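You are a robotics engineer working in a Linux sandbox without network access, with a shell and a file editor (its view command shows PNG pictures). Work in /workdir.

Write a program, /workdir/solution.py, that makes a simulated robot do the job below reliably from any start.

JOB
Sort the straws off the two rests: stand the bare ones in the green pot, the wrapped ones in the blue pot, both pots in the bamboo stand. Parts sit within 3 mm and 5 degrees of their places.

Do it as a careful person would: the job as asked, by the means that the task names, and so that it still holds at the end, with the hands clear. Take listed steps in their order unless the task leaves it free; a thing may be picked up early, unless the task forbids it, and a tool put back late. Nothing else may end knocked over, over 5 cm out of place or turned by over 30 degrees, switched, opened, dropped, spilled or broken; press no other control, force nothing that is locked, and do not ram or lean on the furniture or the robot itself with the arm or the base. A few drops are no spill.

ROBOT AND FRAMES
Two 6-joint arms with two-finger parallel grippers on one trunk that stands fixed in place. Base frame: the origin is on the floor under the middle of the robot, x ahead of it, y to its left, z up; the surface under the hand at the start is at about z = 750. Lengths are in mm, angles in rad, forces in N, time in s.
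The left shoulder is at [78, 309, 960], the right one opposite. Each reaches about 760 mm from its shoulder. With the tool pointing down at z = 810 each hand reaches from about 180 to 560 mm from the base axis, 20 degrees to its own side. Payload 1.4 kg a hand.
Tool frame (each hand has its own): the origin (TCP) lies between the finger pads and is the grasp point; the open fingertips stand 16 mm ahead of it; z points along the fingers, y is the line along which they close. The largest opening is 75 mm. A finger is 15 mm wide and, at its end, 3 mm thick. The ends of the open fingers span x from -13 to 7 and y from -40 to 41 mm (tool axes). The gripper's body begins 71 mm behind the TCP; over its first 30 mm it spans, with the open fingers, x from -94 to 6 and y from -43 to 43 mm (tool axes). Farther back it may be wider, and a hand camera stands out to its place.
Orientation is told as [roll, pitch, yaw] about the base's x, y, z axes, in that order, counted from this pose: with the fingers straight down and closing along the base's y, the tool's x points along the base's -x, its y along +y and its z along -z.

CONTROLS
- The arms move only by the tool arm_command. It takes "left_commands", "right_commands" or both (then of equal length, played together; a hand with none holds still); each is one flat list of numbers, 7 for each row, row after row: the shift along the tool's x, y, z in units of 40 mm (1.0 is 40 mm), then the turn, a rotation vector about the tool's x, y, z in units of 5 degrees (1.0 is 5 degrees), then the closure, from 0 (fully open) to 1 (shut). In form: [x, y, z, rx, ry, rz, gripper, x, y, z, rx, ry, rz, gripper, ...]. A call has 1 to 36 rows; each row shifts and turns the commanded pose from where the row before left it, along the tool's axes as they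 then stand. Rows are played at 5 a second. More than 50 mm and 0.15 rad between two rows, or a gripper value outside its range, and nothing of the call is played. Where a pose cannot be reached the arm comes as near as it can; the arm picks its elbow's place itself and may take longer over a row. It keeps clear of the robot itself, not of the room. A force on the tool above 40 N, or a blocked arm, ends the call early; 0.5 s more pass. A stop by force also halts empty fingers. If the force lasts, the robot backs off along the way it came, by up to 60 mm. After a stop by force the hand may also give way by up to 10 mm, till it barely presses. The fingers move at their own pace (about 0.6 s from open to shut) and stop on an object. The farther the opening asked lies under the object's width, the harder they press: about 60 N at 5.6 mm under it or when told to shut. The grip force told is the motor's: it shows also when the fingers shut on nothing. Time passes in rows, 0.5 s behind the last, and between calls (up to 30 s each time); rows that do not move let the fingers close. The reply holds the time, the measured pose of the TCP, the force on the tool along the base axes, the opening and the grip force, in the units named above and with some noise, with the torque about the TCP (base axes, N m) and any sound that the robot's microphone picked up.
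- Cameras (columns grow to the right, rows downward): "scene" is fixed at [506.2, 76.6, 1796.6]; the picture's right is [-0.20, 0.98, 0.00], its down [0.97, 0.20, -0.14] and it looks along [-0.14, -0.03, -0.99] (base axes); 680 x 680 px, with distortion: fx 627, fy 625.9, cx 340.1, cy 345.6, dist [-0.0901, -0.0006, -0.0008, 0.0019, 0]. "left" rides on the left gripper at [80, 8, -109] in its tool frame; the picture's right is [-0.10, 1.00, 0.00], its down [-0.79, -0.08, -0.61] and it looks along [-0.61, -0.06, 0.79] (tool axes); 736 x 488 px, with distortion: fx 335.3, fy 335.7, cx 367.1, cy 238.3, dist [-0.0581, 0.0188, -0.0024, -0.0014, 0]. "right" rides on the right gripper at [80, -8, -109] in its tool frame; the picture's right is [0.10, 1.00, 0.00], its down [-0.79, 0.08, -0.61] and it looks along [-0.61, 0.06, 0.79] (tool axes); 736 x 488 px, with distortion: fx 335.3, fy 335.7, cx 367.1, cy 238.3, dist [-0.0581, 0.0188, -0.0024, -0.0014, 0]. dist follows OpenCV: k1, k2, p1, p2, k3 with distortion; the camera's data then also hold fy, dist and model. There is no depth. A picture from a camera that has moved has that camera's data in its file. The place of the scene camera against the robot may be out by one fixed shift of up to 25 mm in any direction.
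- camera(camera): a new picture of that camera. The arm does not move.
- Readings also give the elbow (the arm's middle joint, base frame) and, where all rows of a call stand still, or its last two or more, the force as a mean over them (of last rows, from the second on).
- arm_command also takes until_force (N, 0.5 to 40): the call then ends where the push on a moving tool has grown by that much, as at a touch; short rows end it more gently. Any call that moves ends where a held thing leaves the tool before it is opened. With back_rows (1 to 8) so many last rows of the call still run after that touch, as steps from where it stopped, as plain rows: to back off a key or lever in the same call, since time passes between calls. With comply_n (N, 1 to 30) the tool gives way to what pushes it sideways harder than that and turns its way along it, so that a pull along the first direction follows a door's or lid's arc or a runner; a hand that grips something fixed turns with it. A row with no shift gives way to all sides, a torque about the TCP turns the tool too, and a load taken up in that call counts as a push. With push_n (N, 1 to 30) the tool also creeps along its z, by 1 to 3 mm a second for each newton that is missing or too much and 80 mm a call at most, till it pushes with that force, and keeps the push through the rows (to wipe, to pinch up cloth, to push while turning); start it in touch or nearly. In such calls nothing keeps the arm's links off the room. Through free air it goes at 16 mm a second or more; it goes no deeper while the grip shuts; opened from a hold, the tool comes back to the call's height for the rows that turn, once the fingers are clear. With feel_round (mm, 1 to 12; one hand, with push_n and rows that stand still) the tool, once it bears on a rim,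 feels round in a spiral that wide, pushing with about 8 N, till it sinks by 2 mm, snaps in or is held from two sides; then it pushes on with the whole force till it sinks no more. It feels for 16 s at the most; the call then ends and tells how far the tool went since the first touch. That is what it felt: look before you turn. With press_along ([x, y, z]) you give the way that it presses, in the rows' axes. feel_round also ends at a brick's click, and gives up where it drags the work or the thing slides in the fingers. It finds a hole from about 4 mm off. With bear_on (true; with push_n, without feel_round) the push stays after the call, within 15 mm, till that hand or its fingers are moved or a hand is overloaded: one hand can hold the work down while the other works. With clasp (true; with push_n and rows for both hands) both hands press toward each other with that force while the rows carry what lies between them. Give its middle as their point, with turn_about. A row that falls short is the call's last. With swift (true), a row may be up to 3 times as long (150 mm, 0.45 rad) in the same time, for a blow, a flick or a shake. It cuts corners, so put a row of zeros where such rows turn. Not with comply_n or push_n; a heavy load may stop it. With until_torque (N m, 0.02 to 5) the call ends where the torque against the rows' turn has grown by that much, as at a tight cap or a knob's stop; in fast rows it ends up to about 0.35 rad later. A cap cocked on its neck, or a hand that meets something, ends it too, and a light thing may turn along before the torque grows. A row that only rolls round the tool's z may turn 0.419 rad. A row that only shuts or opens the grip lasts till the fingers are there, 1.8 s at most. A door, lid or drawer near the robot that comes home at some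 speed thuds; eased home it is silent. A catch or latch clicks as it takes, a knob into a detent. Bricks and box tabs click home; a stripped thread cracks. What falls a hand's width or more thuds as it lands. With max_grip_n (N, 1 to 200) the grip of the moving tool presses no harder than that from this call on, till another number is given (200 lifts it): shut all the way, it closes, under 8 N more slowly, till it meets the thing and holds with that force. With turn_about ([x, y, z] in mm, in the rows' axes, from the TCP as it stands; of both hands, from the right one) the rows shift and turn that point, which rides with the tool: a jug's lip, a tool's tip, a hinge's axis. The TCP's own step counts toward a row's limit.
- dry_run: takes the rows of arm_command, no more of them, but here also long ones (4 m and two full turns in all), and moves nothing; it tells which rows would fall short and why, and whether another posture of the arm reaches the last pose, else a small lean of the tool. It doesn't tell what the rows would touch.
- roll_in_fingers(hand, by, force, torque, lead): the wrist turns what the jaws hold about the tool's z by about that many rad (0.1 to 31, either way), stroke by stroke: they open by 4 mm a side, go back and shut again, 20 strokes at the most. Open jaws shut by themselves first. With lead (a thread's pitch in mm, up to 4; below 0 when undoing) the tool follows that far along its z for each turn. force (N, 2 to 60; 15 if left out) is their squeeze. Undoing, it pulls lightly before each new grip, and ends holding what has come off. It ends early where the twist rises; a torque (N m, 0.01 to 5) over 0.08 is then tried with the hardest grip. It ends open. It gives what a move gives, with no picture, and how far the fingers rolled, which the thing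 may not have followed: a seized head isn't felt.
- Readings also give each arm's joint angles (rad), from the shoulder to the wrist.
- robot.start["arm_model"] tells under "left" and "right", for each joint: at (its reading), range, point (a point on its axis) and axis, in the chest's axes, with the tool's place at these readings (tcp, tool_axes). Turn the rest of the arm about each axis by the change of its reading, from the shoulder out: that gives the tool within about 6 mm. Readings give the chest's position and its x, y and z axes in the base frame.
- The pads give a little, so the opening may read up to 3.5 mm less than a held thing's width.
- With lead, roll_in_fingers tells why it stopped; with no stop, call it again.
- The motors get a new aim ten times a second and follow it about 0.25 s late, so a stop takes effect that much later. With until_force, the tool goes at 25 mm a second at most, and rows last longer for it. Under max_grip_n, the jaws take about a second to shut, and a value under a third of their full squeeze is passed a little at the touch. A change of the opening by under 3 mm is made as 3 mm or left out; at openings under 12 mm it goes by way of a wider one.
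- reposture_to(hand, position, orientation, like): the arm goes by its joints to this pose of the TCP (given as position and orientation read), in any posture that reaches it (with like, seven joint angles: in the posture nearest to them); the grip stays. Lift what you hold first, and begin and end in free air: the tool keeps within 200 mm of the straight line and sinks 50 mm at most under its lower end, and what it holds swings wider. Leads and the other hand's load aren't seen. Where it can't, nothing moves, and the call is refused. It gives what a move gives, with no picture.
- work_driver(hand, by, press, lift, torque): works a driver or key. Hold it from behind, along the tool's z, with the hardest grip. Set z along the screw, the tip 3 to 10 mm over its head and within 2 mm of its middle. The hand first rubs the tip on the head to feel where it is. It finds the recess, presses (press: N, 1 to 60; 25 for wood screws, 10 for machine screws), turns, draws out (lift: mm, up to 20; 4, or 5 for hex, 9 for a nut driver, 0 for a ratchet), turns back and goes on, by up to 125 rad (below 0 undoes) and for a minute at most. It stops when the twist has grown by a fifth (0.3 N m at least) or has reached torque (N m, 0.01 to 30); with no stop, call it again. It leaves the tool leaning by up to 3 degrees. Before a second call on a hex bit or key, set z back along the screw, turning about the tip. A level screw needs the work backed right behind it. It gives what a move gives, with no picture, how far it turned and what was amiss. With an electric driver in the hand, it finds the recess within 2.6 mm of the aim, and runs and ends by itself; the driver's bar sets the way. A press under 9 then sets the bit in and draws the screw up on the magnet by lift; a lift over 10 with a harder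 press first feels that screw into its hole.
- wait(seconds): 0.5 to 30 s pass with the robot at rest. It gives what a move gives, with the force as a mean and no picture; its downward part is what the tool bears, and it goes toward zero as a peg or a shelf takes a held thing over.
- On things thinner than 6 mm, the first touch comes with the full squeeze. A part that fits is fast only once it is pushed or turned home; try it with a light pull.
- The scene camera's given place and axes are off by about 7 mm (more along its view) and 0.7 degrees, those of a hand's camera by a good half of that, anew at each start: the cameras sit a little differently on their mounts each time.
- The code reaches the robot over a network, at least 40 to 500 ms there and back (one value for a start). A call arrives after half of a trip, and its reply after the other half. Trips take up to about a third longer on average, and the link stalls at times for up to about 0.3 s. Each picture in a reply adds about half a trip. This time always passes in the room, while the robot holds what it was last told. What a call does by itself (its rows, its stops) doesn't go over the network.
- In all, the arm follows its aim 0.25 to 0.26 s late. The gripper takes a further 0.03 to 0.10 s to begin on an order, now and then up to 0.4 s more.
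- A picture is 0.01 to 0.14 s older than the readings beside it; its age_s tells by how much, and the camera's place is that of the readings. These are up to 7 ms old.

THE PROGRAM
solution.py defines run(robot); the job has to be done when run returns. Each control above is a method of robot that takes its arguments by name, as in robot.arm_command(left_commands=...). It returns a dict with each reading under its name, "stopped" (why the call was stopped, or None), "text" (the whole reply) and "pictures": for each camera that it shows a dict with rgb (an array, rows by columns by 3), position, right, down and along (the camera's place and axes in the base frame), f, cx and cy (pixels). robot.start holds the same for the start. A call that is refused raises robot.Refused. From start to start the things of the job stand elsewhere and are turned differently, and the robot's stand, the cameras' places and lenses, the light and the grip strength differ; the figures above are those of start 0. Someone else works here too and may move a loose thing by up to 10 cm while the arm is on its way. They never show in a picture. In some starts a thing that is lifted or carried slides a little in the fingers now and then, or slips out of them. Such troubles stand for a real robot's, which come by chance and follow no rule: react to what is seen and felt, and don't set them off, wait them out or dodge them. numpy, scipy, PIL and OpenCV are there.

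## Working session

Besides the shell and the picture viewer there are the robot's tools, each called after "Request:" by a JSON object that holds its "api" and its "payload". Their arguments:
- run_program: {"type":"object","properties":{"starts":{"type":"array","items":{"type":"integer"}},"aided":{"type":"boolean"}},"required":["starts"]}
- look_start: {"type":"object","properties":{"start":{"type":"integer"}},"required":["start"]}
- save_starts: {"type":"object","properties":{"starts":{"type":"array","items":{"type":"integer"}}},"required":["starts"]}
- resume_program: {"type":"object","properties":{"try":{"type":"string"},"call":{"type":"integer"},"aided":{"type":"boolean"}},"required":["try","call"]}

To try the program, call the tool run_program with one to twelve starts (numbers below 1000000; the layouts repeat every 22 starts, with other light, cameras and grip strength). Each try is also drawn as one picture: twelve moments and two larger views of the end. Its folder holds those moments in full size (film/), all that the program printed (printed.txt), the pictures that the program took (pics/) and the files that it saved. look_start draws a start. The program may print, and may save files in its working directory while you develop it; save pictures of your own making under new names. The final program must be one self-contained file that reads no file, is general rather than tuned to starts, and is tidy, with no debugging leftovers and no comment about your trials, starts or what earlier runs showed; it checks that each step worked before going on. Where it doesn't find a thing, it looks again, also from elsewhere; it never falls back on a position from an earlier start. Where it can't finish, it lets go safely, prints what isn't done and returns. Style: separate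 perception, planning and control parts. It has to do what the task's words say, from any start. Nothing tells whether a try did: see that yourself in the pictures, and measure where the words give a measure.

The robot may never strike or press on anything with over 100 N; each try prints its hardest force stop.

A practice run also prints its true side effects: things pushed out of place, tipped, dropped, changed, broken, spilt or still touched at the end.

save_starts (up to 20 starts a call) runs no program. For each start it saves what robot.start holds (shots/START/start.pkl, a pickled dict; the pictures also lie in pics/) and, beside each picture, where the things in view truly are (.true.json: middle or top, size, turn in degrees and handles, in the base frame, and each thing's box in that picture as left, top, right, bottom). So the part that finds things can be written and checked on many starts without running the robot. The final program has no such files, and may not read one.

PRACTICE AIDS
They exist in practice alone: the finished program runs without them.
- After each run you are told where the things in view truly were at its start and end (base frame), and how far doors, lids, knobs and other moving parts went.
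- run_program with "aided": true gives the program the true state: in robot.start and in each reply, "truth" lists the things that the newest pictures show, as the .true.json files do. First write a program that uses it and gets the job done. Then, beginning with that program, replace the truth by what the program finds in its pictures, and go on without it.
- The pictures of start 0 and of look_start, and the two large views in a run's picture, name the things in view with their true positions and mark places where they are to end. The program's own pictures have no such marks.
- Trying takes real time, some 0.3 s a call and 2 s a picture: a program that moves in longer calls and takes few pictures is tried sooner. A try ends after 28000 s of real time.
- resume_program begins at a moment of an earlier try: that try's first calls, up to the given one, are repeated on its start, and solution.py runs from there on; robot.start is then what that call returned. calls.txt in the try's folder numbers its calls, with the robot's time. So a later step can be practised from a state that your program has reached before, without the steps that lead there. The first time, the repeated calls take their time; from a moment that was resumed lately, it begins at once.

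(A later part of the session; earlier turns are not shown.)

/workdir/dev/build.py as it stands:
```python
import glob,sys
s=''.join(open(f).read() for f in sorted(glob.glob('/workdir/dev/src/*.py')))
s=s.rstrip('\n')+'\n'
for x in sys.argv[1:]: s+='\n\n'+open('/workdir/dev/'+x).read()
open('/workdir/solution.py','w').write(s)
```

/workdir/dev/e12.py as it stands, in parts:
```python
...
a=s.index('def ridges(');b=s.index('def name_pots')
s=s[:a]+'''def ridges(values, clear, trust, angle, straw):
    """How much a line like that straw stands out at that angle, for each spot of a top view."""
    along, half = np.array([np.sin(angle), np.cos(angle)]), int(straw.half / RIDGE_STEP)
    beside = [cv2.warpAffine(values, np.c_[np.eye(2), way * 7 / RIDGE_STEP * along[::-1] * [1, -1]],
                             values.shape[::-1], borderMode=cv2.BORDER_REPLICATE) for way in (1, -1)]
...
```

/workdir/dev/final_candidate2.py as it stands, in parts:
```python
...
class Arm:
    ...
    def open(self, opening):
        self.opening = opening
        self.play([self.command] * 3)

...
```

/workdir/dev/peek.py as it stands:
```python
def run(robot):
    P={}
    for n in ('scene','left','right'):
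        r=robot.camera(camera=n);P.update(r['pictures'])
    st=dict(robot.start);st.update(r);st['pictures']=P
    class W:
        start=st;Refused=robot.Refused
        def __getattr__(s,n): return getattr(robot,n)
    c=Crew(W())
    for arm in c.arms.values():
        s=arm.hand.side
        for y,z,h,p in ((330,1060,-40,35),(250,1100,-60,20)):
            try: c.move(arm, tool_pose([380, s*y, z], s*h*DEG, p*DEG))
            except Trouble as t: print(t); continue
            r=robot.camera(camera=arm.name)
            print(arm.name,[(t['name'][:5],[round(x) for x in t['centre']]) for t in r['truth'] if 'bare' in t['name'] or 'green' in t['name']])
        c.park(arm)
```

Request:
{"api": "run_program", "payload": {"starts": [6017,6018,6019,6020,6021,6022,6023,6024,6025,6026,6027]}}

```text
start 6017: the program ran to its end; ended at 1004 s after 484 calls; force stops 0; side effects: none; picture: runs/070_start6017/film.png
truly, at the start (base frame, mm): green paper pot middle [721.0, -92.0, 824.0], turned -155.0 degrees; bare straw middle [522.0, 238.0, 771.0], turned -91.0 degrees; bare straw middle [517.0, 331.0, 771.0], turned -91.0 degrees; bare straw middle [559.0, -223.0, 771.0], turned -88.0 degrees; bare straw middle [562.0, -316.0, 771.0], turned -88.0 degrees; bare straw middle [510.0, 176.0, 771.0], turned -91.0 degrees; bare straw middle [570.0, -254.0, 771.0], turned -88.0 degrees; bare straw middle [508.0, 269.0, 771.0], turned -91.0 degrees; blue paper pot middle [625.0, 57.0, 824.0], turned 56.0 degrees; sleeved straw middle [522.0, 300.0, 772.0], turned -91.0 degrees; sleeved straw middle [578.0, -346.0, 772.0], turned -88.0 degrees; sleeved straw middle [514.0, 207.0, 772.0], turned -91.0 degrees; sleeved straw middle [572.0, -192.0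, 772.0], turned -88.0 degrees; sleeved straw middle [571.0, -285.0, 772.0], turned -88.0 degrees; straw rest middle [568.0, -269.0, 761.0], turned -88.0 degrees; bamboo stand middle [495.0, -30.0, 765.0], turned -90.0 degrees
truly, at the end (base frame, mm): green paper pot middle [495.0, -94.0, 832.0], turned 176.0 degrees; bare straw middle [505.0, -106.0, 858.0], turned -150.0 degrees; bare straw middle [511.0, -110.0, 860.0], turned -123.0 degrees; bare straw middle [497.0, -109.0, 859.0], turned -114.0 degrees; bare straw middle [515.0, -86.0, 858.0], turned -86.0 degrees; bare straw middle [490.0, -112.0, 857.0], turned -114.0 degrees; bare straw middle [497.0, -116.0, 859.0], turned -111.0 degrees; bare straw middle [516.0, -103.0, 860.0], turned -133.0 degrees; blue paper pot middle [495.0, 33.0, 832.0], turned 55.0 degrees; sleeved straw middle [518.0, 26.0, 869.0], turned -118.0 degrees; sleeved straw middle [503.0, 19.0, 868.0], turned -63.0 degrees; sleeved straw middle [509.0, 14.0, 868.0], turned -99.0 degrees; sleeved straw middle [503.0, 28.0, 869.0], turned -63.0 degrees; sleeved straw middle [509.0, 22.0, 866.0], turned -62.0 degrees
Trouble: the green pot is not where it was
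Done.

start 6018: the program ran to its end; ended at 760 s after 383 calls; force stops 0; side effects: none; picture: runs/070_start6018/film.png
truly, at the start (base frame, mm): green paper pot middle [587.0, -139.0, 824.0], turned 94.0 degrees; bare straw middle [411.0, 187.0, 771.0], turned -88.0 degrees; bare straw middle [402.0, 280.0, 771.0], turned -88.0 degrees; bare straw middle [457.0, -310.0, 771.0], turned -93.0 degrees; bare straw middle [451.0, -403.0, 771.0], turned -93.0 degrees; bare straw middle [402.0, 125.0, 771.0], turned -88.0 degrees; bare straw middle [465.0, -342.0, 771.0], turned -93.0 degrees; bare straw middle [396.0, 217.0, 771.0], turned -88.0 degrees; blue paper pot middle [491.0, -22.0, 824.0], turned -98.0 degrees; sleeved straw middle [408.0, 249.0, 772.0], turned -88.0 degrees; sleeved straw middle [465.0, -435.0, 772.0], turned -93.0 degrees; sleeved straw middle [404.0, 156.0, 772.0], turned -88.0 degrees; sleeved straw middle [473.0, -280.0, 772.0], turned -93.0 degrees; sleeved straw middle [463.0, -373.0, 772.0], turned -93.0 degrees; bamboo stand middle [345.0, -80.0, 765.0], turned -90.0 degrees; straw rest middle [404.0, 202.0, 761.0], turned -88.0 degrees
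truly, at the end (base frame, mm): green paper pot middle [344.0, -142.0, 832.0], turned 137.0 degrees; bare straw middle [358.0, -154.0, 858.0], turned -66.0 degrees; bare straw middle [347.0, -169.0, 861.0], turned -56.0 degrees; bare straw middle [364.0, -128.0, 861.0], turned -35.0 degrees; bare straw middle [362.0, -145.0, 858.0], turned -8.0 degrees; bare straw middle [338.0, -157.0, 857.0], turned -51.0 degrees; bare straw middle [353.0, -123.0, 859.0], turned -35.0 degrees; bare straw middle [325.0, -137.0, 857.0], turned -40.0 degrees; blue paper pot middle [345.0, -17.0, 832.0], turned -101.0 degrees; sleeved straw middle [343.0, -38.0, 867.0], turned -123.0 degrees; sleeved straw middle [365.0, -7.0, 868.0], turned -59.0 degrees; sleeved straw middle [350.0, -34.0, 865.0], turned -138.0 degrees; sleeved straw middle [367.0, -18.0, 867.0], turned -53.0 degrees; sleeved straw middle [362.0, 2.0, 870.0], turned -62.0 degrees; straw rest middle [461.0, -357.0, 761.0], turned -93.0 degrees
Done.

start 6019: the program ran to its end; ended at 968 s after 469 calls; force stops 0; side effects: none; picture: runs/070_start6019/film.png
truly, at the start (base frame, mm): green paper pot middle [704.0, -136.0, 824.0], turned -8.0 degrees; bare straw middle [529.0, 234.0, 771.0], turned -90.0 degrees; bare straw middle [523.0, 327.0, 771.0], turned -90.0 degrees; bare straw middle [543.0, -290.0, 771.0], turned -100.0 degrees; bare straw middle [528.0, -382.0, 771.0], turned -100.0 degrees; bare straw middle [518.0, 172.0, 771.0], turned -90.0 degrees; bare straw middle [548.0, -322.0, 771.0], turned -100.0 degrees; bare straw middle [515.0, 265.0, 771.0], turned -90.0 degrees; blue paper pot middle [692.0, 9.0, 824.0], turned 85.0 degrees; sleeved straw middle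 [528.0, 296.0, 772.0], turned -90.0 degrees; sleeved straw middle [537.0, -415.0, 772.0], turned -100.0 degrees; sleeved straw middle [521.0, 203.0, 772.0], turned -90.0 degrees; sleeved straw middle [563.0, -262.0, 772.0], turned -100.0 degrees; sleeved straw middle [543.0, -353.0, 772.0], turned -100.0 degrees; straw rest middle [523.0, 250.0, 761.0], turned -90.0 degrees
truly, at the end (base frame, mm): green paper pot middle [494.0, -92.0, 832.0], turned -14.0 degrees; bare straw middle [511.0, -93.0, 857.0], turned -131.0 degrees; bare straw middle [519.0, -91.0, 861.0], turned -135.0 degrees; bare straw middle [504.0, -88.0, 857.0], turned -85.0 degrees; bare straw middle [503.0, -75.0, 858.0], turned -99.0 degrees; bare straw middle [510.0, -100.0, 857.0], turned -138.0 degrees; bare straw middle [506.0, -81.0, 856.0], turned -86.0 degrees; bare straw middle [508.0, -108.0, 859.0], turned -137.0 degrees; blue paper pot middle [494.0, 33.0, 832.0], turned 100.0 degrees; sleeved straw middle [475.0, 35.0, 866.0], turned -94.0 degrees; sleeved straw middle [485.0, 11.0, 868.0], turned -91.0 degrees; sleeved straw middle [476.0, 27.0, 866.0], turned -107.0 degrees; sleeved straw middle [471.0, 16.0, 872.0], turned -78.0 degrees; sleeved straw middle [476.0, 51.0, 870.0], turned -111.0 degrees
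Done.

start 6020: the program ran to its end; ended at 819 s after 378 calls; force stops 0; side effects: none; picture: runs/070_start6020/film.png
truly, at the start (base frame, mm): green paper pot middle [643.0, -100.0, 824.0], turned -30.0 degrees; bare straw middle [478.0, 282.0, 771.0], turned -85.0 degrees; bare straw middle [463.0, 374.0, 771.0], turned -85.0 degrees; bare straw middle [470.0, -249.0, 771.0], turned -102.0 degrees; bare straw middle [450.0, -340.0, 771.0], turned -102.0 degrees; bare straw middle [473.0, 219.0, 771.0], turned -85.0 degrees; bare straw middle [473.0, -281.0, 771.0], turned -102.0 degrees; bare straw middle [461.0, 311.0, 771.0], turned -85.0 degrees; blue paper pot middle [621.0, 52.0, 824.0], turned 13.0 degrees; sleeved straw middle [471.0, 343.0, 772.0], turned -85.0 degrees; sleeved straw middle [458.0, -373.0, 772.0], turned -102.0 degrees; sleeved straw middle [473.0, 250.0, 772.0], turned -85.0 degrees; sleeved straw middle [491.0, -221.0, 772.0], turned -102.0 degrees; sleeved straw middle [467.0, -311.0, 772.0], turned -102.0 degrees; straw rest middle [467.0, -296.0, 761.0], turned -102.0 degrees; bamboo stand middle [445.0, 20.0, 765.0], turned -90.0 degrees
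truly, at the end (base frame, mm): green paper pot middle [445.0, -43.0, 832.0], turned 18.0 degrees; bare straw middle [458.0, -35.0, 856.0], turned -57.0 degrees; bare straw middle [451.0, -28.0, 860.0], turned -80.0 degrees; bare straw middle [444.0, -27.0, 859.0], turned -42.0 degrees; bare straw middle [453.0, -20.0, 861.0], turned -36.0 degrees; bare straw middle [451.0, -36.0, 858.0], turned -77.0 degrees; bare straw middle [459.0, -27.0, 858.0], turned -8.0 degrees; bare straw middle [463.0, -40.0, 857.0], turned -69.0 degrees; blue paper pot middle [443.0, 83.0, 832.0], turned 22.0 degrees; sleeved straw middle [465.0, 70.0, 870.0], turned -103.0 degrees; sleeved straw middle [457.0, 99.0, 866.0], turned -52.0 degrees; sleeved straw middle [469.0, 81.0, 870.0], turned -120.0 degrees; sleeved straw middle [453.0, 92.0, 867.0], turned -42.0 degrees; sleeved straw middle [462.0, 91.0, 868.0], turned -48.0 degrees; straw rest middle [467.0, -296.0, 761.0], turned -102.0 degrees; straw rest middle [470.0, 297.0, 761.0], turned -84.0 degrees
Done.

start 6021: the program ran to its end; ended at 784 s after 378 calls; force stops 0; side effects: none; picture: runs/070_start6021/film.png
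truly, at the start (base frame, mm): green paper pot middle [647.0, -70.0, 824.0], turned -51.0 degrees; bare straw middle [489.0, 233.0, 771.0], turned -90.0 degrees; bare straw middle [484.0, 326.0, 771.0], turned -90.0 degrees; bare straw middle [446.0, -270.0, 771.0], turned -93.0 degrees; bare straw middle [441.0, -363.0, 771.0], turned -93.0 degrees; bare straw middle [478.0, 171.0, 771.0], turned -90.0 degrees; bare straw middle [454.0, -302.0, 771.0], turned -93.0 degrees; bare straw middle [475.0, 264.0, 771.0], turned -90.0 degrees; blue paper pot middle [670.0, 71.0, 824.0], turned 2.0 degrees; sleeved straw middle [489.0, 295.0, 772.0], turned -90.0 degrees; sleeved straw middle [454.0, -395.0, 772.0], turned -93.0 degrees; sleeved straw middle [481.0, 202.0, 772.0], turned -90.0 degrees; sleeved straw middle [462.0, -240.0, 772.0], turned -93.0 degrees; sleeved straw middle [453.0, -333.0, 772.0], turned -93.0 degrees; straw rest middle [451.0, -317.0, 761.0], turned -93.0 degrees; bamboo stand middle [445.0, -30.0, 765.0], turned -90.0 degrees
truly, at the end (base frame, mm): green paper pot middle [445.0, -94.0, 832.0], turned -46.0 degrees; bare straw middle [457.0, -107.0, 858.0], turned -107.0 degrees; bare straw middle [446.0, -115.0, 858.0], turned -129.0 degrees; bare straw middle [462.0, -83.0, 858.0], turned -51.0 degrees; bare straw middle [464.0, -91.0, 857.0], turned -36.0 degrees; bare straw middle [458.0, -99.0, 856.0], turned -124.0 degrees; bare straw middle [457.0, -75.0, 859.0], turned -63.0 degrees; bare straw middle [452.0, -112.0, 858.0], turned -127.0 degrees; blue paper pot middle [444.0, 33.0, 832.0], turned -19.0 degrees; sleeved straw middle [468.0, 18.0, 871.0], turned -131.0 degrees; sleeved straw middle [457.0, 19.0, 866.0],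 turned -89.0 degrees; sleeved straw middle [454.0, 11.0, 869.0], turned -120.0 degrees; sleeved straw middle [446.0, 12.0, 867.0], turned -72.0 degrees; sleeved straw middle [417.0, 30.0, 871.0], turned -73.0 degrees; straw rest middle [451.0, -317.0, 761.0], turned -93.0 degrees
Done.

start 6022: the program ran to its end; ended at 910 s after 423 calls; force stops 0; side effects: none; picture: runs/070_start6022/film.png
truly, at the start (base frame, mm): green paper pot middle [609.0, -40.0, 824.0], turned -1.0 degrees; bare straw middle [470.0, 243.0, 771.0], turned -91.0 degrees; bare straw middle [466.0, 336.0, 771.0], turned -91.0 degrees; bare straw middle [451.0, -177.0, 771.0], turned -92.0 degrees; bare straw middle [447.0, -270.0, 771.0], turned -92.0 degrees; bare straw middle [459.0, 181.0, 772.0], turned -91.0 degrees; bare straw middle [460.0, -208.0, 771.0], turned -92.0 degrees; bare straw middle [457.0, 274.0, 771.0], turned -91.0 degrees; blue paper pot middle [588.0, 72.0, 824.0], turned -66.0 degrees; sleeved straw middle [471.0, 305.0, 772.0], turned -91.0 degrees; sleeved straw middle [461.0, -301.0, 772.0], turned -92.0 degrees; sleeved straw middle [462.0, 212.0, 772.0], turned -91.0 degrees; sleeved straw middle [467.0, -146.0, 772.0], turned -92.0 degrees; sleeved straw middle [459.0, -239.0, 772.0], turned -92.0 degrees; bamboo stand middle [445.0, 20.0, 765.0], turned -90.0 degrees; straw rest middle [464.0, 258.0, 761.0], turned -91.0 degrees
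truly, at the end (base frame, mm): green paper pot middle [445.0, -42.0, 832.0], turned -26.0 degrees; bare straw middle [457.0, -60.0, 859.0], turned -132.0 degrees; bare straw middle [450.0, -62.0, 859.0], turned -138.0 degrees; bare straw middle [459.0, -51.0, 856.0], turned -102.0 degrees; bare straw middle [469.0, -36.0, 860.0], turned -85.0 degrees; bare straw middle [451.0, -55.0, 859.0], turned -131.0 degrees; bare straw middle [467.0, -50.0, 859.0], turned -70.0 degrees; bare straw middle [443.0, -61.0, 857.0], turned -137.0 degrees; blue paper pot middle [445.0, 83.0, 832.0], turned -65.0 degrees; sleeved straw middle [469.0, 74.0, 869.0], turned -117.0 degrees; sleeved straw middle [467.0, 84.0, 867.0], turned -60.0 degrees; sleeved straw middle [459.0, 64.0, 868.0], turned -108.0 degrees; sleeved straw middle [462.0, 78.0, 869.0], turned -48.0 degrees; sleeved straw middle [459.0, 98.0, 866.0], turned -56.0 degrees
Done.

start 6023: the program ran to its end; ended at 850 s after 452 calls; force stops 0; side effects: none; picture: runs/070_start6023/film.png
truly, at the start (base frame, mm): green paper pot middle [606.0, -198.0, 824.0], turned 68.0 degrees; bare straw middle [529.0, 94.0, 771.0], turned -89.0 degrees; bare straw middle [521.0, 187.0, 771.0], turned -89.0 degrees; bare straw middle [453.0, -393.0, 771.0], turned -69.0 degrees; bare straw middle [486.0, -479.0, 771.0], turned -69.0 degrees; bare straw middle [520.0, 32.0, 772.0], turned -89.0 degrees; bare straw middle [473.0, -418.0, 771.0], turned -69.0 degrees; bare straw middle [514.0, 125.0, 771.0], turned -89.0 degrees; blue paper pot middle [642.0, -85.0, 824.0], turned 3.0 degrees; sleeved straw middle [527.0, 156.0, 772.0], turned -89.0 degrees; sleeved straw middle [511.0,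 -503.0, 772.0], turned -69.0 degrees; sleeved straw middle [522.0, 63.0, 772.0], turned -89.0 degrees; sleeved straw middle [455.0, -358.0, 772.0], turned -69.0 degrees; sleeved straw middle [484.0, -447.0, 772.0], turned -69.0 degrees; straw rest middle [476.0, -433.0, 761.0], turned -69.0 degrees; bamboo stand middle [445.0, -130.0, 765.0], turned -90.0 degrees
truly, at the end (base frame, mm): green paper pot middle [445.0, -193.0, 832.0], turned 3.0 degrees; bare straw middle [429.0, -191.0, 856.0], turned 120.0 degrees; bare straw middle [451.0, -209.0, 857.0], turned 165.0 degrees; bare straw middle [445.0, -213.0, 857.0], turned -137.0 degrees; bare straw middle [457.0, -203.0, 859.0], turned 173.0 degrees; bare straw middle [464.0, -204.0, 859.0], turned -146.0 degrees; bare straw middle [430.0, -203.0, 857.0], turned 165.0 degrees; blue paper pot middle [443.0, -68.0, 832.0], turned -15.0 degrees; sleeved straw middle [447.0, -87.0, 866.0], turned -144.0 degrees; sleeved straw middle [464.0, -75.0, 868.0], turned -150.0 degrees; sleeved straw middle [452.0, -81.0, 866.0], turned -140.0 degrees; sleeved straw middle [467.0, -67.0, 869.0], turned -103.0 degrees; sleeved straw middle [460.0, -82.0, 867.0], turned -103.0 degrees; straw rest middle [476.0, -434.0, 761.0], turned -69.0 degrees
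Done.

start 6024: the program ran to its end; ended at 877 s after 459 calls; force stops 0; side effects: none; picture: runs/070_start6024/film.png
truly, at the start (base frame, mm): green paper pot middle [695.0, -161.0, 824.0], turned -153.0 degrees; bare straw middle [489.0, 180.0, 771.0], turned -91.0 degrees; bare straw middle [484.0, 273.0, 771.0], turned -91.0 degrees; bare straw middle [467.0, -321.0, 771.0], turned -95.0 degrees; bare straw middle [459.0, -414.0, 771.0], turned -95.0 degrees; bare straw middle [477.0, 118.0, 771.0], turned -91.0 degrees; bare straw middle [474.0, -353.0, 771.0], turned -95.0 degrees; bare straw middle [475.0, 211.0, 771.0], turned -91.0 degrees; blue paper pot middle [575.0, -99.0, 824.0], turned 8.0 degrees; sleeved straw middle [489.0, 242.0, 772.0], turned -91.0 degrees; sleeved straw middle [471.0, -446.0, 772.0], turned -95.0 degrees; sleeved straw middle [481.0, 149.0, 772.0], turned -91.0 degrees; sleeved straw middle [484.0, -292.0, 772.0], turned -95.0 degrees; sleeved straw middle [472.0, -384.0, 772.0], turned -95.0 degrees; straw rest middle [483.0, 195.0, 761.0], turned -91.0 degrees; straw rest middle [470.0, -368.0, 761.0], turned -95.0 degrees
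truly, at the end (base frame, mm): green paper pot middle [446.0, -142.0, 832.0], turned -138.0 degrees; bare straw middle [460.0, -133.0, 860.0], turned -130.0 degrees; bare straw middle [458.0, -121.0, 859.0], turned -124.0 degrees; bare straw middle [463.0, -140.0, 857.0], turned -73.0 degrees; bare straw middle [456.0, -141.0, 858.0], turned -113.0 degrees; bare straw middle [465.0, -147.0, 857.0], turned -53.0 degrees; bare straw middle [454.0, -128.0, 859.0], turned -127.0 degrees; blue paper pot middle [443.0, -17.0, 832.0], turned 21.0 degrees; sleeved straw middle [460.0, -39.0, 871.0], turned -116.0 degrees; sleeved straw middle [457.0, -17.0, 867.0], turned -66.0 degrees; sleeved straw middle [462.0, -11.0, 866.0], turned -121.0 degrees; sleeved straw middle [465.0, -22.0, 868.0], turned -52.0 degrees; sleeved straw middle [461.0, -29.0, 866.0], turned -62.0 degrees; straw rest middle [470.0, -368.0, 761.0], turned -95.0 degrees
Done.

start 6025: the program ran to its end; ended at 786 s after 386 calls; force stops 0; side effects: none; picture: runs/070_start6025/film.png
truly, at the start (base frame, mm): green paper pot middle [516.0, -146.0, 824.0], turned -170.0 degrees; bare straw middle [391.0, 179.0, 771.0], turned -90.0 degrees; bare straw middle [385.0, 272.0, 771.0], turned -90.0 degrees; bare straw middle [365.0, -348.0, 771.0], turned -76.0 degrees; bare straw middle [388.0, -438.0, 771.0], turned -76.0 degrees; bare straw middle [381.0, 117.0, 771.0], turned -90.0 degrees; bare straw middle [382.0, -376.0, 771.0], turned -76.0 degrees; bare straw middle [377.0, 210.0, 771.0], turned -90.0 degrees; blue paper pot middle [489.0, -12.0, 824.0], turned 123.0 degrees; sleeved straw middle [391.0, 241.0, 772.0], turned -90.0 degrees; sleeved straw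 middle [409.0, -465.0, 772.0], turned -76.0 degrees; sleeved straw middle [384.0, 148.0, 772.0], turned -90.0 degrees; sleeved straw middle [372.0, -314.0, 772.0], turned -76.0 degrees; sleeved straw middle [390.0, -406.0, 772.0], turned -76.0 degrees; straw rest middle [385.0, 195.0, 761.0], turned -90.0 degrees; straw rest middle [383.0, -391.0, 761.0], turned -76.0 degrees
truly, at the end (base frame, mm): green paper pot middle [345.0, -143.0, 832.0], turned -136.0 degrees; bare straw middle [355.0, -156.0, 857.0], turned -89.0 degrees; bare straw middle [363.0, -143.0, 857.0], turned -71.0 degrees; bare straw middle [360.0, -125.0, 860.0], turned -37.0 degrees; bare straw middle [352.0, -127.0, 857.0], turned -34.0 degrees; bare straw middle [349.0, -152.0, 858.0], turned -88.0 degrees; bare straw middle [338.0, -123.0, 857.0], turned -37.0 degrees; bare straw middle [352.0, -164.0, 859.0], turned -97.0 degrees; blue paper pot middle [346.0, -18.0, 832.0], turned 106.0 degrees; sleeved straw middle [359.0, -39.0, 869.0], turned -142.0 degrees; sleeved straw middle [363.0, -12.0, 866.0], turned -66.0 degrees; sleeved straw middle [364.0, -28.0, 867.0], turned -167.0 degrees; sleeved straw middle [359.0, 1.0, 867.0], turned -77.0 degrees; sleeved straw middle [364.0, -4.0, 868.0], turned -74.0 degrees; straw rest middle [383.0, -391.0, 761.0], turned -76.0 degrees
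Done.

start 6026: the program ran to its end; ended at 792 s after 430 calls; force stops 0; side effects: none; picture: runs/070_start6026/film.png
truly, at the start (base frame, mm): green paper pot middle [623.0, -221.0, 824.0], turned -164.0 degrees; bare straw middle [494.0, 133.0, 771.0], turned -85.0 degrees; bare straw middle [481.0, 225.0, 771.0], turned -85.0 degrees; bare straw middle [453.0, -402.0, 771.0], turned -99.0 degrees; bare straw middle [439.0, -494.0, 771.0], turned -99.0 degrees; bare straw middle [489.0, 70.0, 771.0], turned -85.0 degrees; bare straw middle [458.0, -435.0, 771.0], turned -99.0 degrees; bare straw middle [478.0, 163.0, 771.0], turned -85.0 degrees; blue paper pot middle [616.0, -108.0, 824.0], turned 1.0 degrees; sleeved straw middle [488.0, 195.0, 772.0], turned -85.0 degrees; sleeved straw middle [449.0, -527.0, 772.0], turned -99.0 degrees; sleeved straw middle [489.0, 102.0, 772.0], turned -85.0 degrees; sleeved straw middle [473.0, -374.0, 772.0], turned -99.0 degrees; sleeved straw middle [454.0, -465.0, 772.0], turned -99.0 degrees; straw rest middle [487.0, 148.0, 761.0], turned -85.0 degrees; straw rest middle [453.0, -449.0, 761.0], turned -99.0 degrees
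truly, at the end (base frame, mm): green paper pot middle [445.0, -193.0, 832.0], turned 155.0 degrees; bare straw middle [454.0, -181.0, 858.0], turned -163.0 degrees; bare straw middle [439.0, -166.0, 862.0], turned -174.0 degrees; bare straw middle [462.0, -206.0, 859.0], turned -118.0 degrees; bare straw middle [455.0, -201.0, 857.0], turned -117.0 degrees; bare straw middle [434.0, -180.0, 857.0], turned -178.0 degrees; bare straw middle [454.0, -209.0, 858.0], turned -126.0 degrees; bare straw middle [443.0, -174.0, 857.0], turned -165.0 degrees; blue paper pot middle [443.0, -67.0, 832.0], turned -6.0 degrees; sleeved straw middle [452.0, -83.0, 866.0], turned -131.0 degrees; sleeved straw middle [445.0, -86.0, 866.0], turned -94.0 degrees; sleeved straw middle [456.0, -76.0, 867.0], turned -137.0 degrees; sleeved straw middle [469.0, -65.0, 870.0], turned -98.0 degrees; sleeved straw middle [465.0, -76.0, 869.0], turned -96.0 degrees; straw rest middle [453.0, -449.0, 761.0], turned -99.0 degrees
Done.

start 6027: the program ran to its end; ended at 780 s after 379 calls; force stops 0; side effects: none; picture: runs/070_start6027/film.png
truly, at the start (base frame, mm): green paper pot middle [648.0, -99.0, 824.0], turned 165.0 degrees; bare straw middle [458.0, 199.0, 771.0], turned -91.0 degrees; bare straw middle [452.0, 292.0, 771.0], turned -91.0 degrees; bare straw middle [485.0, -277.0, 771.0], turned -83.0 degrees; bare straw middle [496.0, -370.0, 771.0], turned -83.0 degrees; bare straw middle [446.0, 137.0, 772.0], turned -91.0 degrees; bare straw middle [498.0, -307.0, 771.0], turned -83.0 degrees; bare straw middle [444.0, 230.0, 771.0], turned -91.0 degrees; blue paper pot middle [680.0, 35.0, 824.0], turned 110.0 degrees; sleeved straw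 middle [457.0, 261.0, 772.0], turned -91.0 degrees; sleeved straw middle [514.0, -399.0, 772.0], turned -83.0 degrees; sleeved straw middle [450.0, 168.0, 772.0], turned -91.0 degrees; sleeved straw middle [496.0, -245.0, 772.0], turned -83.0 degrees; sleeved straw middle [502.0, -338.0, 772.0], turned -83.0 degrees; straw rest middle [451.0, 214.0, 761.0], turned -91.0 degrees; straw rest middle [497.0, -323.0, 761.0], turned -83.0 degrees
truly, at the end (base frame, mm): green paper pot middle [445.0, -93.0, 832.0], turned -174.0 degrees; bare straw middle [443.0, -74.0, 857.0], turned -67.0 degrees; bare straw middle [422.0, -80.0, 861.0], turned -98.0 degrees; bare straw middle [466.0, -98.0, 859.0], turned -48.0 degrees; bare straw middle [458.0, -101.0, 857.0], turned -50.0 degrees; bare straw middle [447.0, -80.0, 859.0], turned -102.0 degrees; bare straw middle [458.0, -110.0, 859.0], turned -45.0 degrees; bare straw middle [436.0, -67.0, 861.0], turned -87.0 degrees; blue paper pot middle [446.0, 33.0, 832.0], turned 91.0 degrees; sleeved straw middle [452.0, 12.0, 867.0], turned -128.0 degrees; sleeved straw middle [468.0, 35.0, 867.0], turned -113.0 degrees; sleeved straw middle [431.0, 23.0, 866.0], turned -132.0 degrees; sleeved straw middle [473.0, 25.0, 871.0], turned -89.0 degrees; sleeved straw middle [460.0, 48.0, 866.0], turned -104.0 degrees; straw rest middle [497.0, -323.0, 761.0], turned -83.0 degrees
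Done.
```

```bash
cd /workdir/dev; md5sum ../solution.py final_candidate2.py ../runs/070_start6023/solution.py; python - <<'E'
s=open('peek.py').read()
s=s.replace("((330,1060,-40,35),(250,1100,-60,20))","((330,1060,-40,35),(300,1080,-70,40),(400,1060,-20,20),(250,1100,-60,20))")
open('peek.py','w').write(s)
E
python build.py peek.py; tail -1 ../runs/070_start6023/calls.txt; tail -1 ../runs/070_start6024/calls.txt
```

```text
e82cbdce22b00ec1c378139383edb4b9  ../solution.py
e82cbdce22b00ec1c378139383edb4b9  final_candidate2.py
e82cbdce22b00ec1c378139383edb4b9  ../runs/070_start6023/solution.py
452 849.8 s camera
459 877.3 s camera
```

Request:
{"api": "resume_program", "payload": {"try": "070_start6023", "call": 452, "aided": true}}

```text
start 6023: the program ran to its end; ended at 874 s after 13 calls; force stops 0; side effects: none; picture: runs/071_start6023/film.png
truly, at the start (base frame, mm): green paper pot middle [606.0, -198.0, 824.0], turned 68.0 degrees; bare straw middle [529.0, 94.0, 771.0], turned -89.0 degrees; bare straw middle [521.0, 187.0, 771.0], turned -89.0 degrees; bare straw middle [453.0, -393.0, 771.0], turned -69.0 degrees; bare straw middle [486.0, -479.0, 771.0], turned -69.0 degrees; bare straw middle [520.0, 32.0, 772.0], turned -89.0 degrees; bare straw middle [473.0, -418.0, 771.0], turned -69.0 degrees; bare straw middle [514.0, 125.0, 771.0], turned -89.0 degrees; blue paper pot middle [642.0, -85.0, 824.0], turned 3.0 degrees; sleeved straw middle [527.0, 156.0, 772.0], turned -89.0 degrees; sleeved straw middle [511.0, -503.0, 772.0], turned -69.0 degrees; sleeved straw middle [522.0, 63.0, 772.0], turned -89.0 degrees; sleeved straw middle [455.0, -358.0, 772.0], turned -69.0 degrees; sleeved straw middle [484.0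, -447.0, 772.0], turned -69.0 degrees; straw rest middle [476.0, -433.0, 761.0], turned -69.0 degrees; bamboo stand middle [445.0, -130.0, 765.0], turned -90.0 degrees
truly, at the end (base frame, mm): green paper pot middle [445.0, -193.0, 832.0], turned 3.0 degrees; bare straw middle [429.0, -191.0, 856.0], turned 120.0 degrees; bare straw middle [451.0, -209.0, 857.0], turned 165.0 degrees; bare straw middle [445.0, -213.0, 857.0], turned -137.0 degrees; bare straw middle [457.0, -203.0, 859.0], turned 173.0 degrees; bare straw middle [464.0, -204.0, 859.0], turned -146.0 degrees; bare straw middle [430.0, -203.0, 857.0], turned 165.0 degrees; blue paper pot middle [443.0, -68.0, 832.0], turned -15.0 degrees; sleeved straw middle [447.0, -87.0, 866.0], turned -144.0 degrees; sleeved straw middle [464.0, -75.0, 868.0], turned -150.0 degrees; sleeved straw middle [452.0, -81.0, 866.0], turned -140.0 degrees; sleeved straw middle [467.0, -67.0, 869.0], turned -103.0 degrees; sleeved straw middle [460.0, -82.0, 867.0], turned -103.0 degrees; straw rest middle [476.0, -434.0, 761.0], turned -69.0 degrees
left [('green', [445, -193, 832]), ('bare ', [429, -191, 856]), ('bare ', [451, -209, 857]), ('bare ', [445, -213, 857]), ('bare ', [457, -203, 859]), ('bare ', [464, -204, 859]), ('bare ', [430, -203, 857])]
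the left arm has no free way
left [('green', [445, -193, 832]), ('bare ', [429, -191, 856]), ('bare ', [451, -209, 857]), ('bare ', [445, -213, 857]), ('bare ', [457, -203, 859]), ('bare ', [464, -204, 859]), ('bare ', [430, -203, 857])]
the left arm has no free way
right [('green', [445, -193, 832]), ('bare ', [429, -191, 856]), ('bare ', [451, -209, 857]), ('bare ', [459, -210, 859]), ('bare ', [445, -213, 857]), ('bare ', [457, -203, 859]), ('bare ', [464, -204, 859]), ('bare ', [430, -203, 857])]
the right arm has no free way
right [('green', [445, -193, 832]), ('bare ', [429, -191, 856]), ('bare ', [451, -209, 857]), ('bare ', [459, -210, 859]), ('bare ', [445, -213, 857]), ('bare ', [457, -203, 859]), ('bare ', [464, -204, 859]), ('bare ', [430, -203, 857])]
the right arm has no free way
```

Request:
{"api": "resume_program", "payload": {"try": "070_start6024", "call": 459, "aided": true}}

```text
start 6024: the program ran to its end; ended at 902 s after 13 calls; force stops 0; side effects: none; picture: runs/072_start6024/film.png
truly, at the start (base frame, mm): green paper pot middle [695.0, -161.0, 824.0], turned -153.0 degrees; bare straw middle [489.0, 180.0, 771.0], turned -91.0 degrees; bare straw middle [484.0, 273.0, 771.0], turned -91.0 degrees; bare straw middle [467.0, -321.0, 771.0], turned -95.0 degrees; bare straw middle [459.0, -414.0, 771.0], turned -95.0 degrees; bare straw middle [477.0, 118.0, 771.0], turned -91.0 degrees; bare straw middle [474.0, -353.0, 771.0], turned -95.0 degrees; bare straw middle [475.0, 211.0, 771.0], turned -91.0 degrees; blue paper pot middle [575.0, -99.0, 824.0], turned 8.0 degrees; sleeved straw middle [489.0, 242.0, 772.0], turned -91.0 degrees; sleeved straw middle [471.0, -446.0, 772.0], turned -95.0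 degrees; sleeved straw middle [481.0, 149.0, 772.0], turned -91.0 degrees; sleeved straw middle [484.0, -292.0, 772.0], turned -95.0 degrees; sleeved straw middle [472.0, -384.0, 772.0], turned -95.0 degrees; straw rest middle [483.0, 195.0, 761.0], turned -91.0 degrees; straw rest middle [470.0, -368.0, 761.0], turned -95.0 degrees
truly, at the end (base frame, mm): green paper pot middle [446.0, -142.0, 832.0], turned -138.0 degrees; bare straw middle [460.0, -133.0, 860.0], turned -130.0 degrees; bare straw middle [458.0, -121.0, 859.0], turned -124.0 degrees; bare straw middle [467.0, -133.0, 860.0], turned -58.0 degrees; bare straw middle [463.0, -140.0, 857.0], turned -73.0 degrees; bare straw middle [456.0, -141.0, 858.0], turned -113.0 degrees; bare straw middle [465.0, -147.0, 857.0], turned -53.0 degrees; bare straw middle [454.0, -128.0, 859.0], turned -127.0 degrees; blue paper pot middle [443.0, -17.0, 832.0], turned 21.0 degrees; sleeved straw middle [460.0, -39.0, 871.0], turned -116.0 degrees; sleeved straw middle [457.0, -17.0, 867.0], turned -66.0 degrees; sleeved straw middle [462.0, -11.0, 866.0], turned -121.0 degrees; sleeved straw middle [465.0, -22.0, 868.0], turned -52.0 degrees; sleeved straw middle [461.0, -29.0, 866.0], turned -62.0 degrees; straw rest middle [470.0, -368.0, 761.0], turned -95.0 degrees
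left [('green', [446, -142, 832]), ('bare ', [460, -133, 860]), ('bare ', [458, -121, 859]), ('bare ', [467, -133, 860]), ('bare ', [463, -140, 857]), ('bare ', [456, -141, 858]), ('bare ', [465, -147, 857]), ('bare ', [454, -128, 859])]
the left arm has no free way
left [('green', [446, -142, 832]), ('bare ', [460, -133, 860]), ('bare ', [458, -121, 859]), ('bare ', [467, -133, 860]), ('bare ', [463, -140, 857]), ('bare ', [456, -141, 858]), ('bare ', [465, -147, 857]), ('bare ', [454, -128, 859])]
the left arm has no free way
right [('green', [446, -142, 832]), ('bare ', [460, -133, 860]), ('bare ', [458, -121, 859]), ('bare ', [467, -133, 860]), ('bare ', [463, -140, 857]), ('bare ', [456, -141, 858]), ('bare ', [465, -147, 857]), ('bare ', [454, -128, 859])]
the right arm has no free way
right [('green', [446, -142, 832]), ('bare ', [460, -133, 860]), ('bare ', [458, -121, 859]), ('bare ', [467, -133, 860]), ('bare ', [463, -140, 857]), ('bare ', [456, -141, 858]), ('bare ', [465, -147, 857]), ('bare ', [454, -128, 859])]
the right arm has no free way
```

```bash
cd /workdir/dev; cp final_candidate2.py ../solution.py; md5sum ../solution.py ../runs/070_start6027/solution.py
```

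```text
e82cbdce22b00ec1c378139383edb4b9  ../solution.py
e82cbdce22b00ec1c378139383edb4b9  ../runs/070_start6027/solution.py
```

View /workdir/runs/070_start6017/film.png

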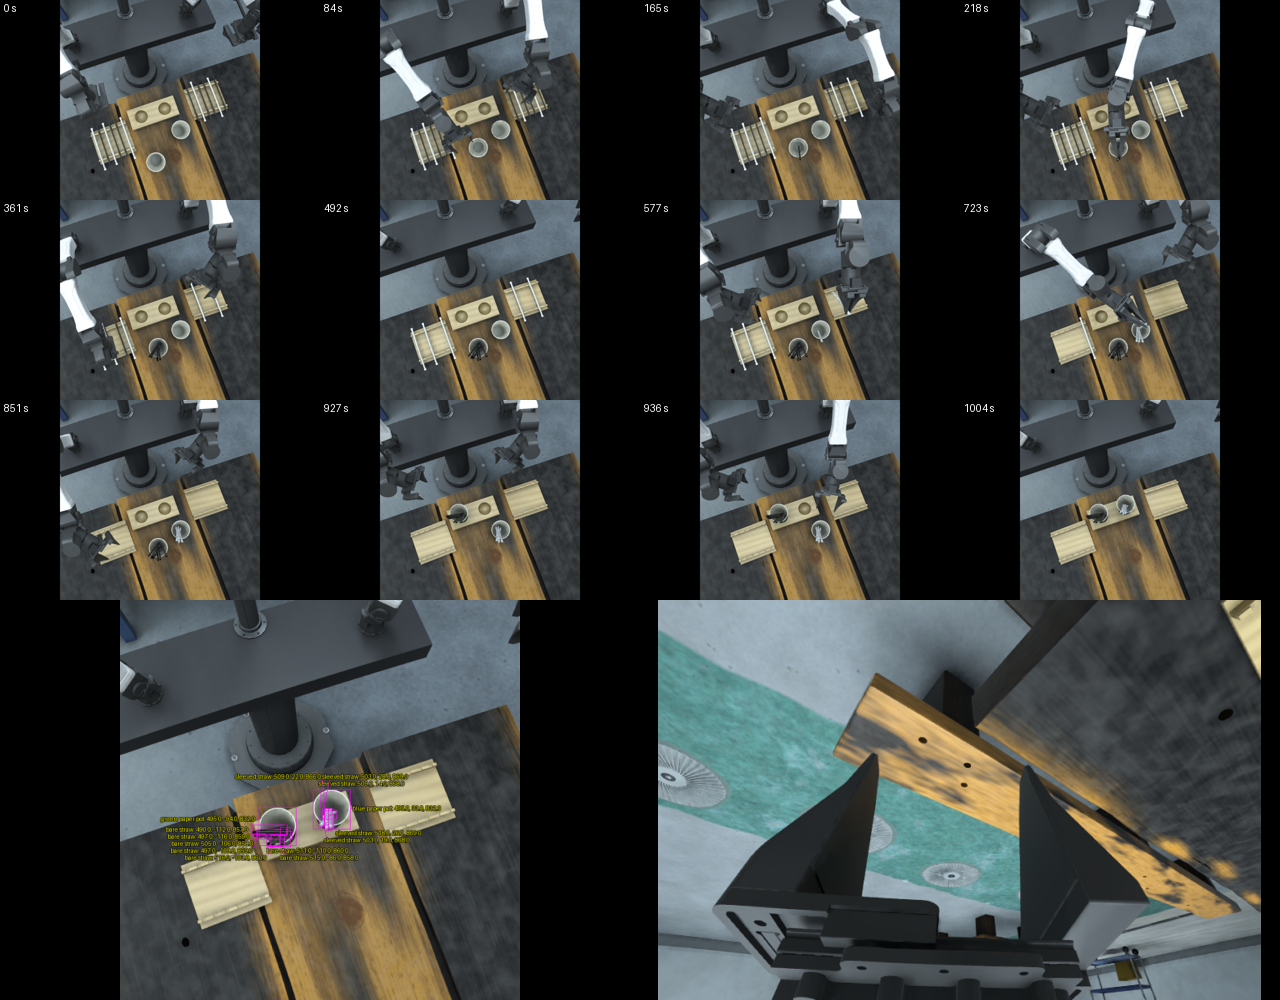

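```bash
cd /workdir/runs/070_start6017; ls pics | grep png | head -40 | tr '\n' ' '; sed -n 28,50p calls.txt | tr '\n' ';'; python - <<'E'
import glob,cv2,numpy as np,os
fs=sorted(f for f in glob.glob('pics/*scene*.png'))[:6]
ims=[]
for f in fs:
    im=cv2.imread(f); im=cv2.resize(im,(440,440)); cv2.putText(im,os.path.basename(f),(5,20),0,0.6,(0,255,255),2); ims.append(im)
while len(ims)<6: ims.append(np.zeros_like(ims[0]))
cv2.imwrite('/workdir/view/a.png',np.vstack([np.hstack(ims[:3]),np.hstack(ims[3:])]))
E
cd /workdir; grep -n -i "open(\|import os\|pickle\|truth\|start[0-9]\|imwrite\|debug" solution.py | grep -v "arm.open\|self.open\|def open"; grep -c "" solution.py; cat runs/069_*/printed.txt runs/070_*/printed.txt | sort | uniq -c
```

```text
000_left.png 000_right.png 000_scene.png 001_left.png 003_left.png 006_left.png 008_left.png 009_right.png 012_right.png 014_right.png 017_right.png 018_scene.png 021_left.png 023_left.png 026_left.png 028_left.png 032_right.png 035_right.png 037_right.png 040_right.png 047_right.png 048_scene.png 053_scene.png 057_scene.png 059_left.png 068_left.png 069_right.png 071_scene.png 073_left.png 074_right.png 079_left.png 088_scene.png 090_left.png 091_right.png 094_scene.png 096_left.png 097_right.png 102_scene.png 104_left.png 113_left.png 28 57.2 s camera;29 60.2 s arm_command;30 60.4 s camera;31 63.3 s arm_command;32 63.5 s camera;33 69.8 s arm_command;34 78.3 s arm_command;35 83.9 s arm_command;36 84.0 s camera;37 84.6 s camera;38 91.1 s arm_command;39 96.7 s arm_command;40 96.9 s camera;41 109.4 s arm_command;42 114.1 s arm_command;43 114.3 s camera;44 115.8 s arm_command;45 115.9 s camera;46 117.9 s arm_command;47 119.3 s arm_command;48 121.0 s arm_command;49 123.7 s arm_command;50 126.1 s arm_command;2451
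     22 Done.
      1 Trouble: the green pot is not where it was
```

View /workdir/view/a.png

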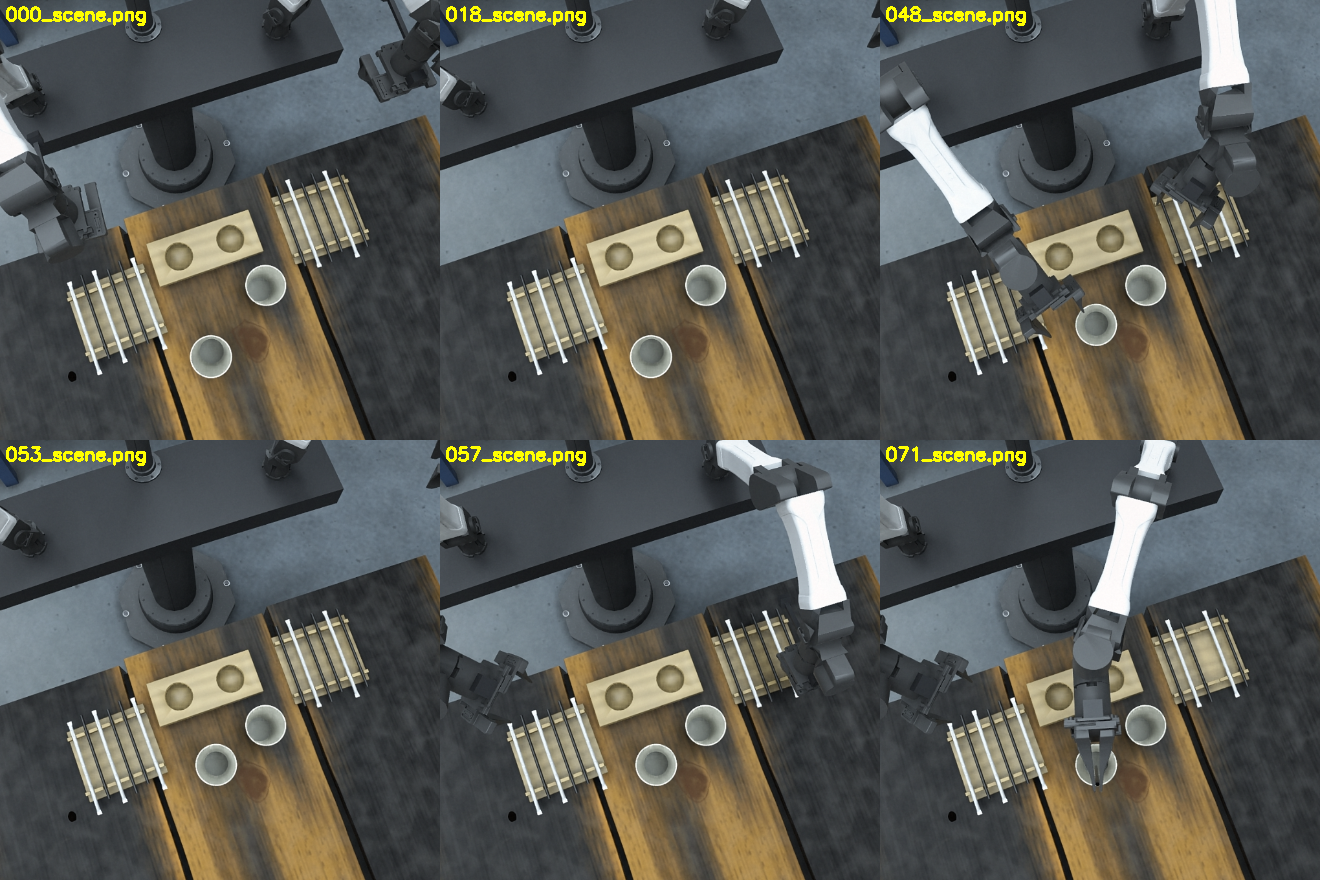

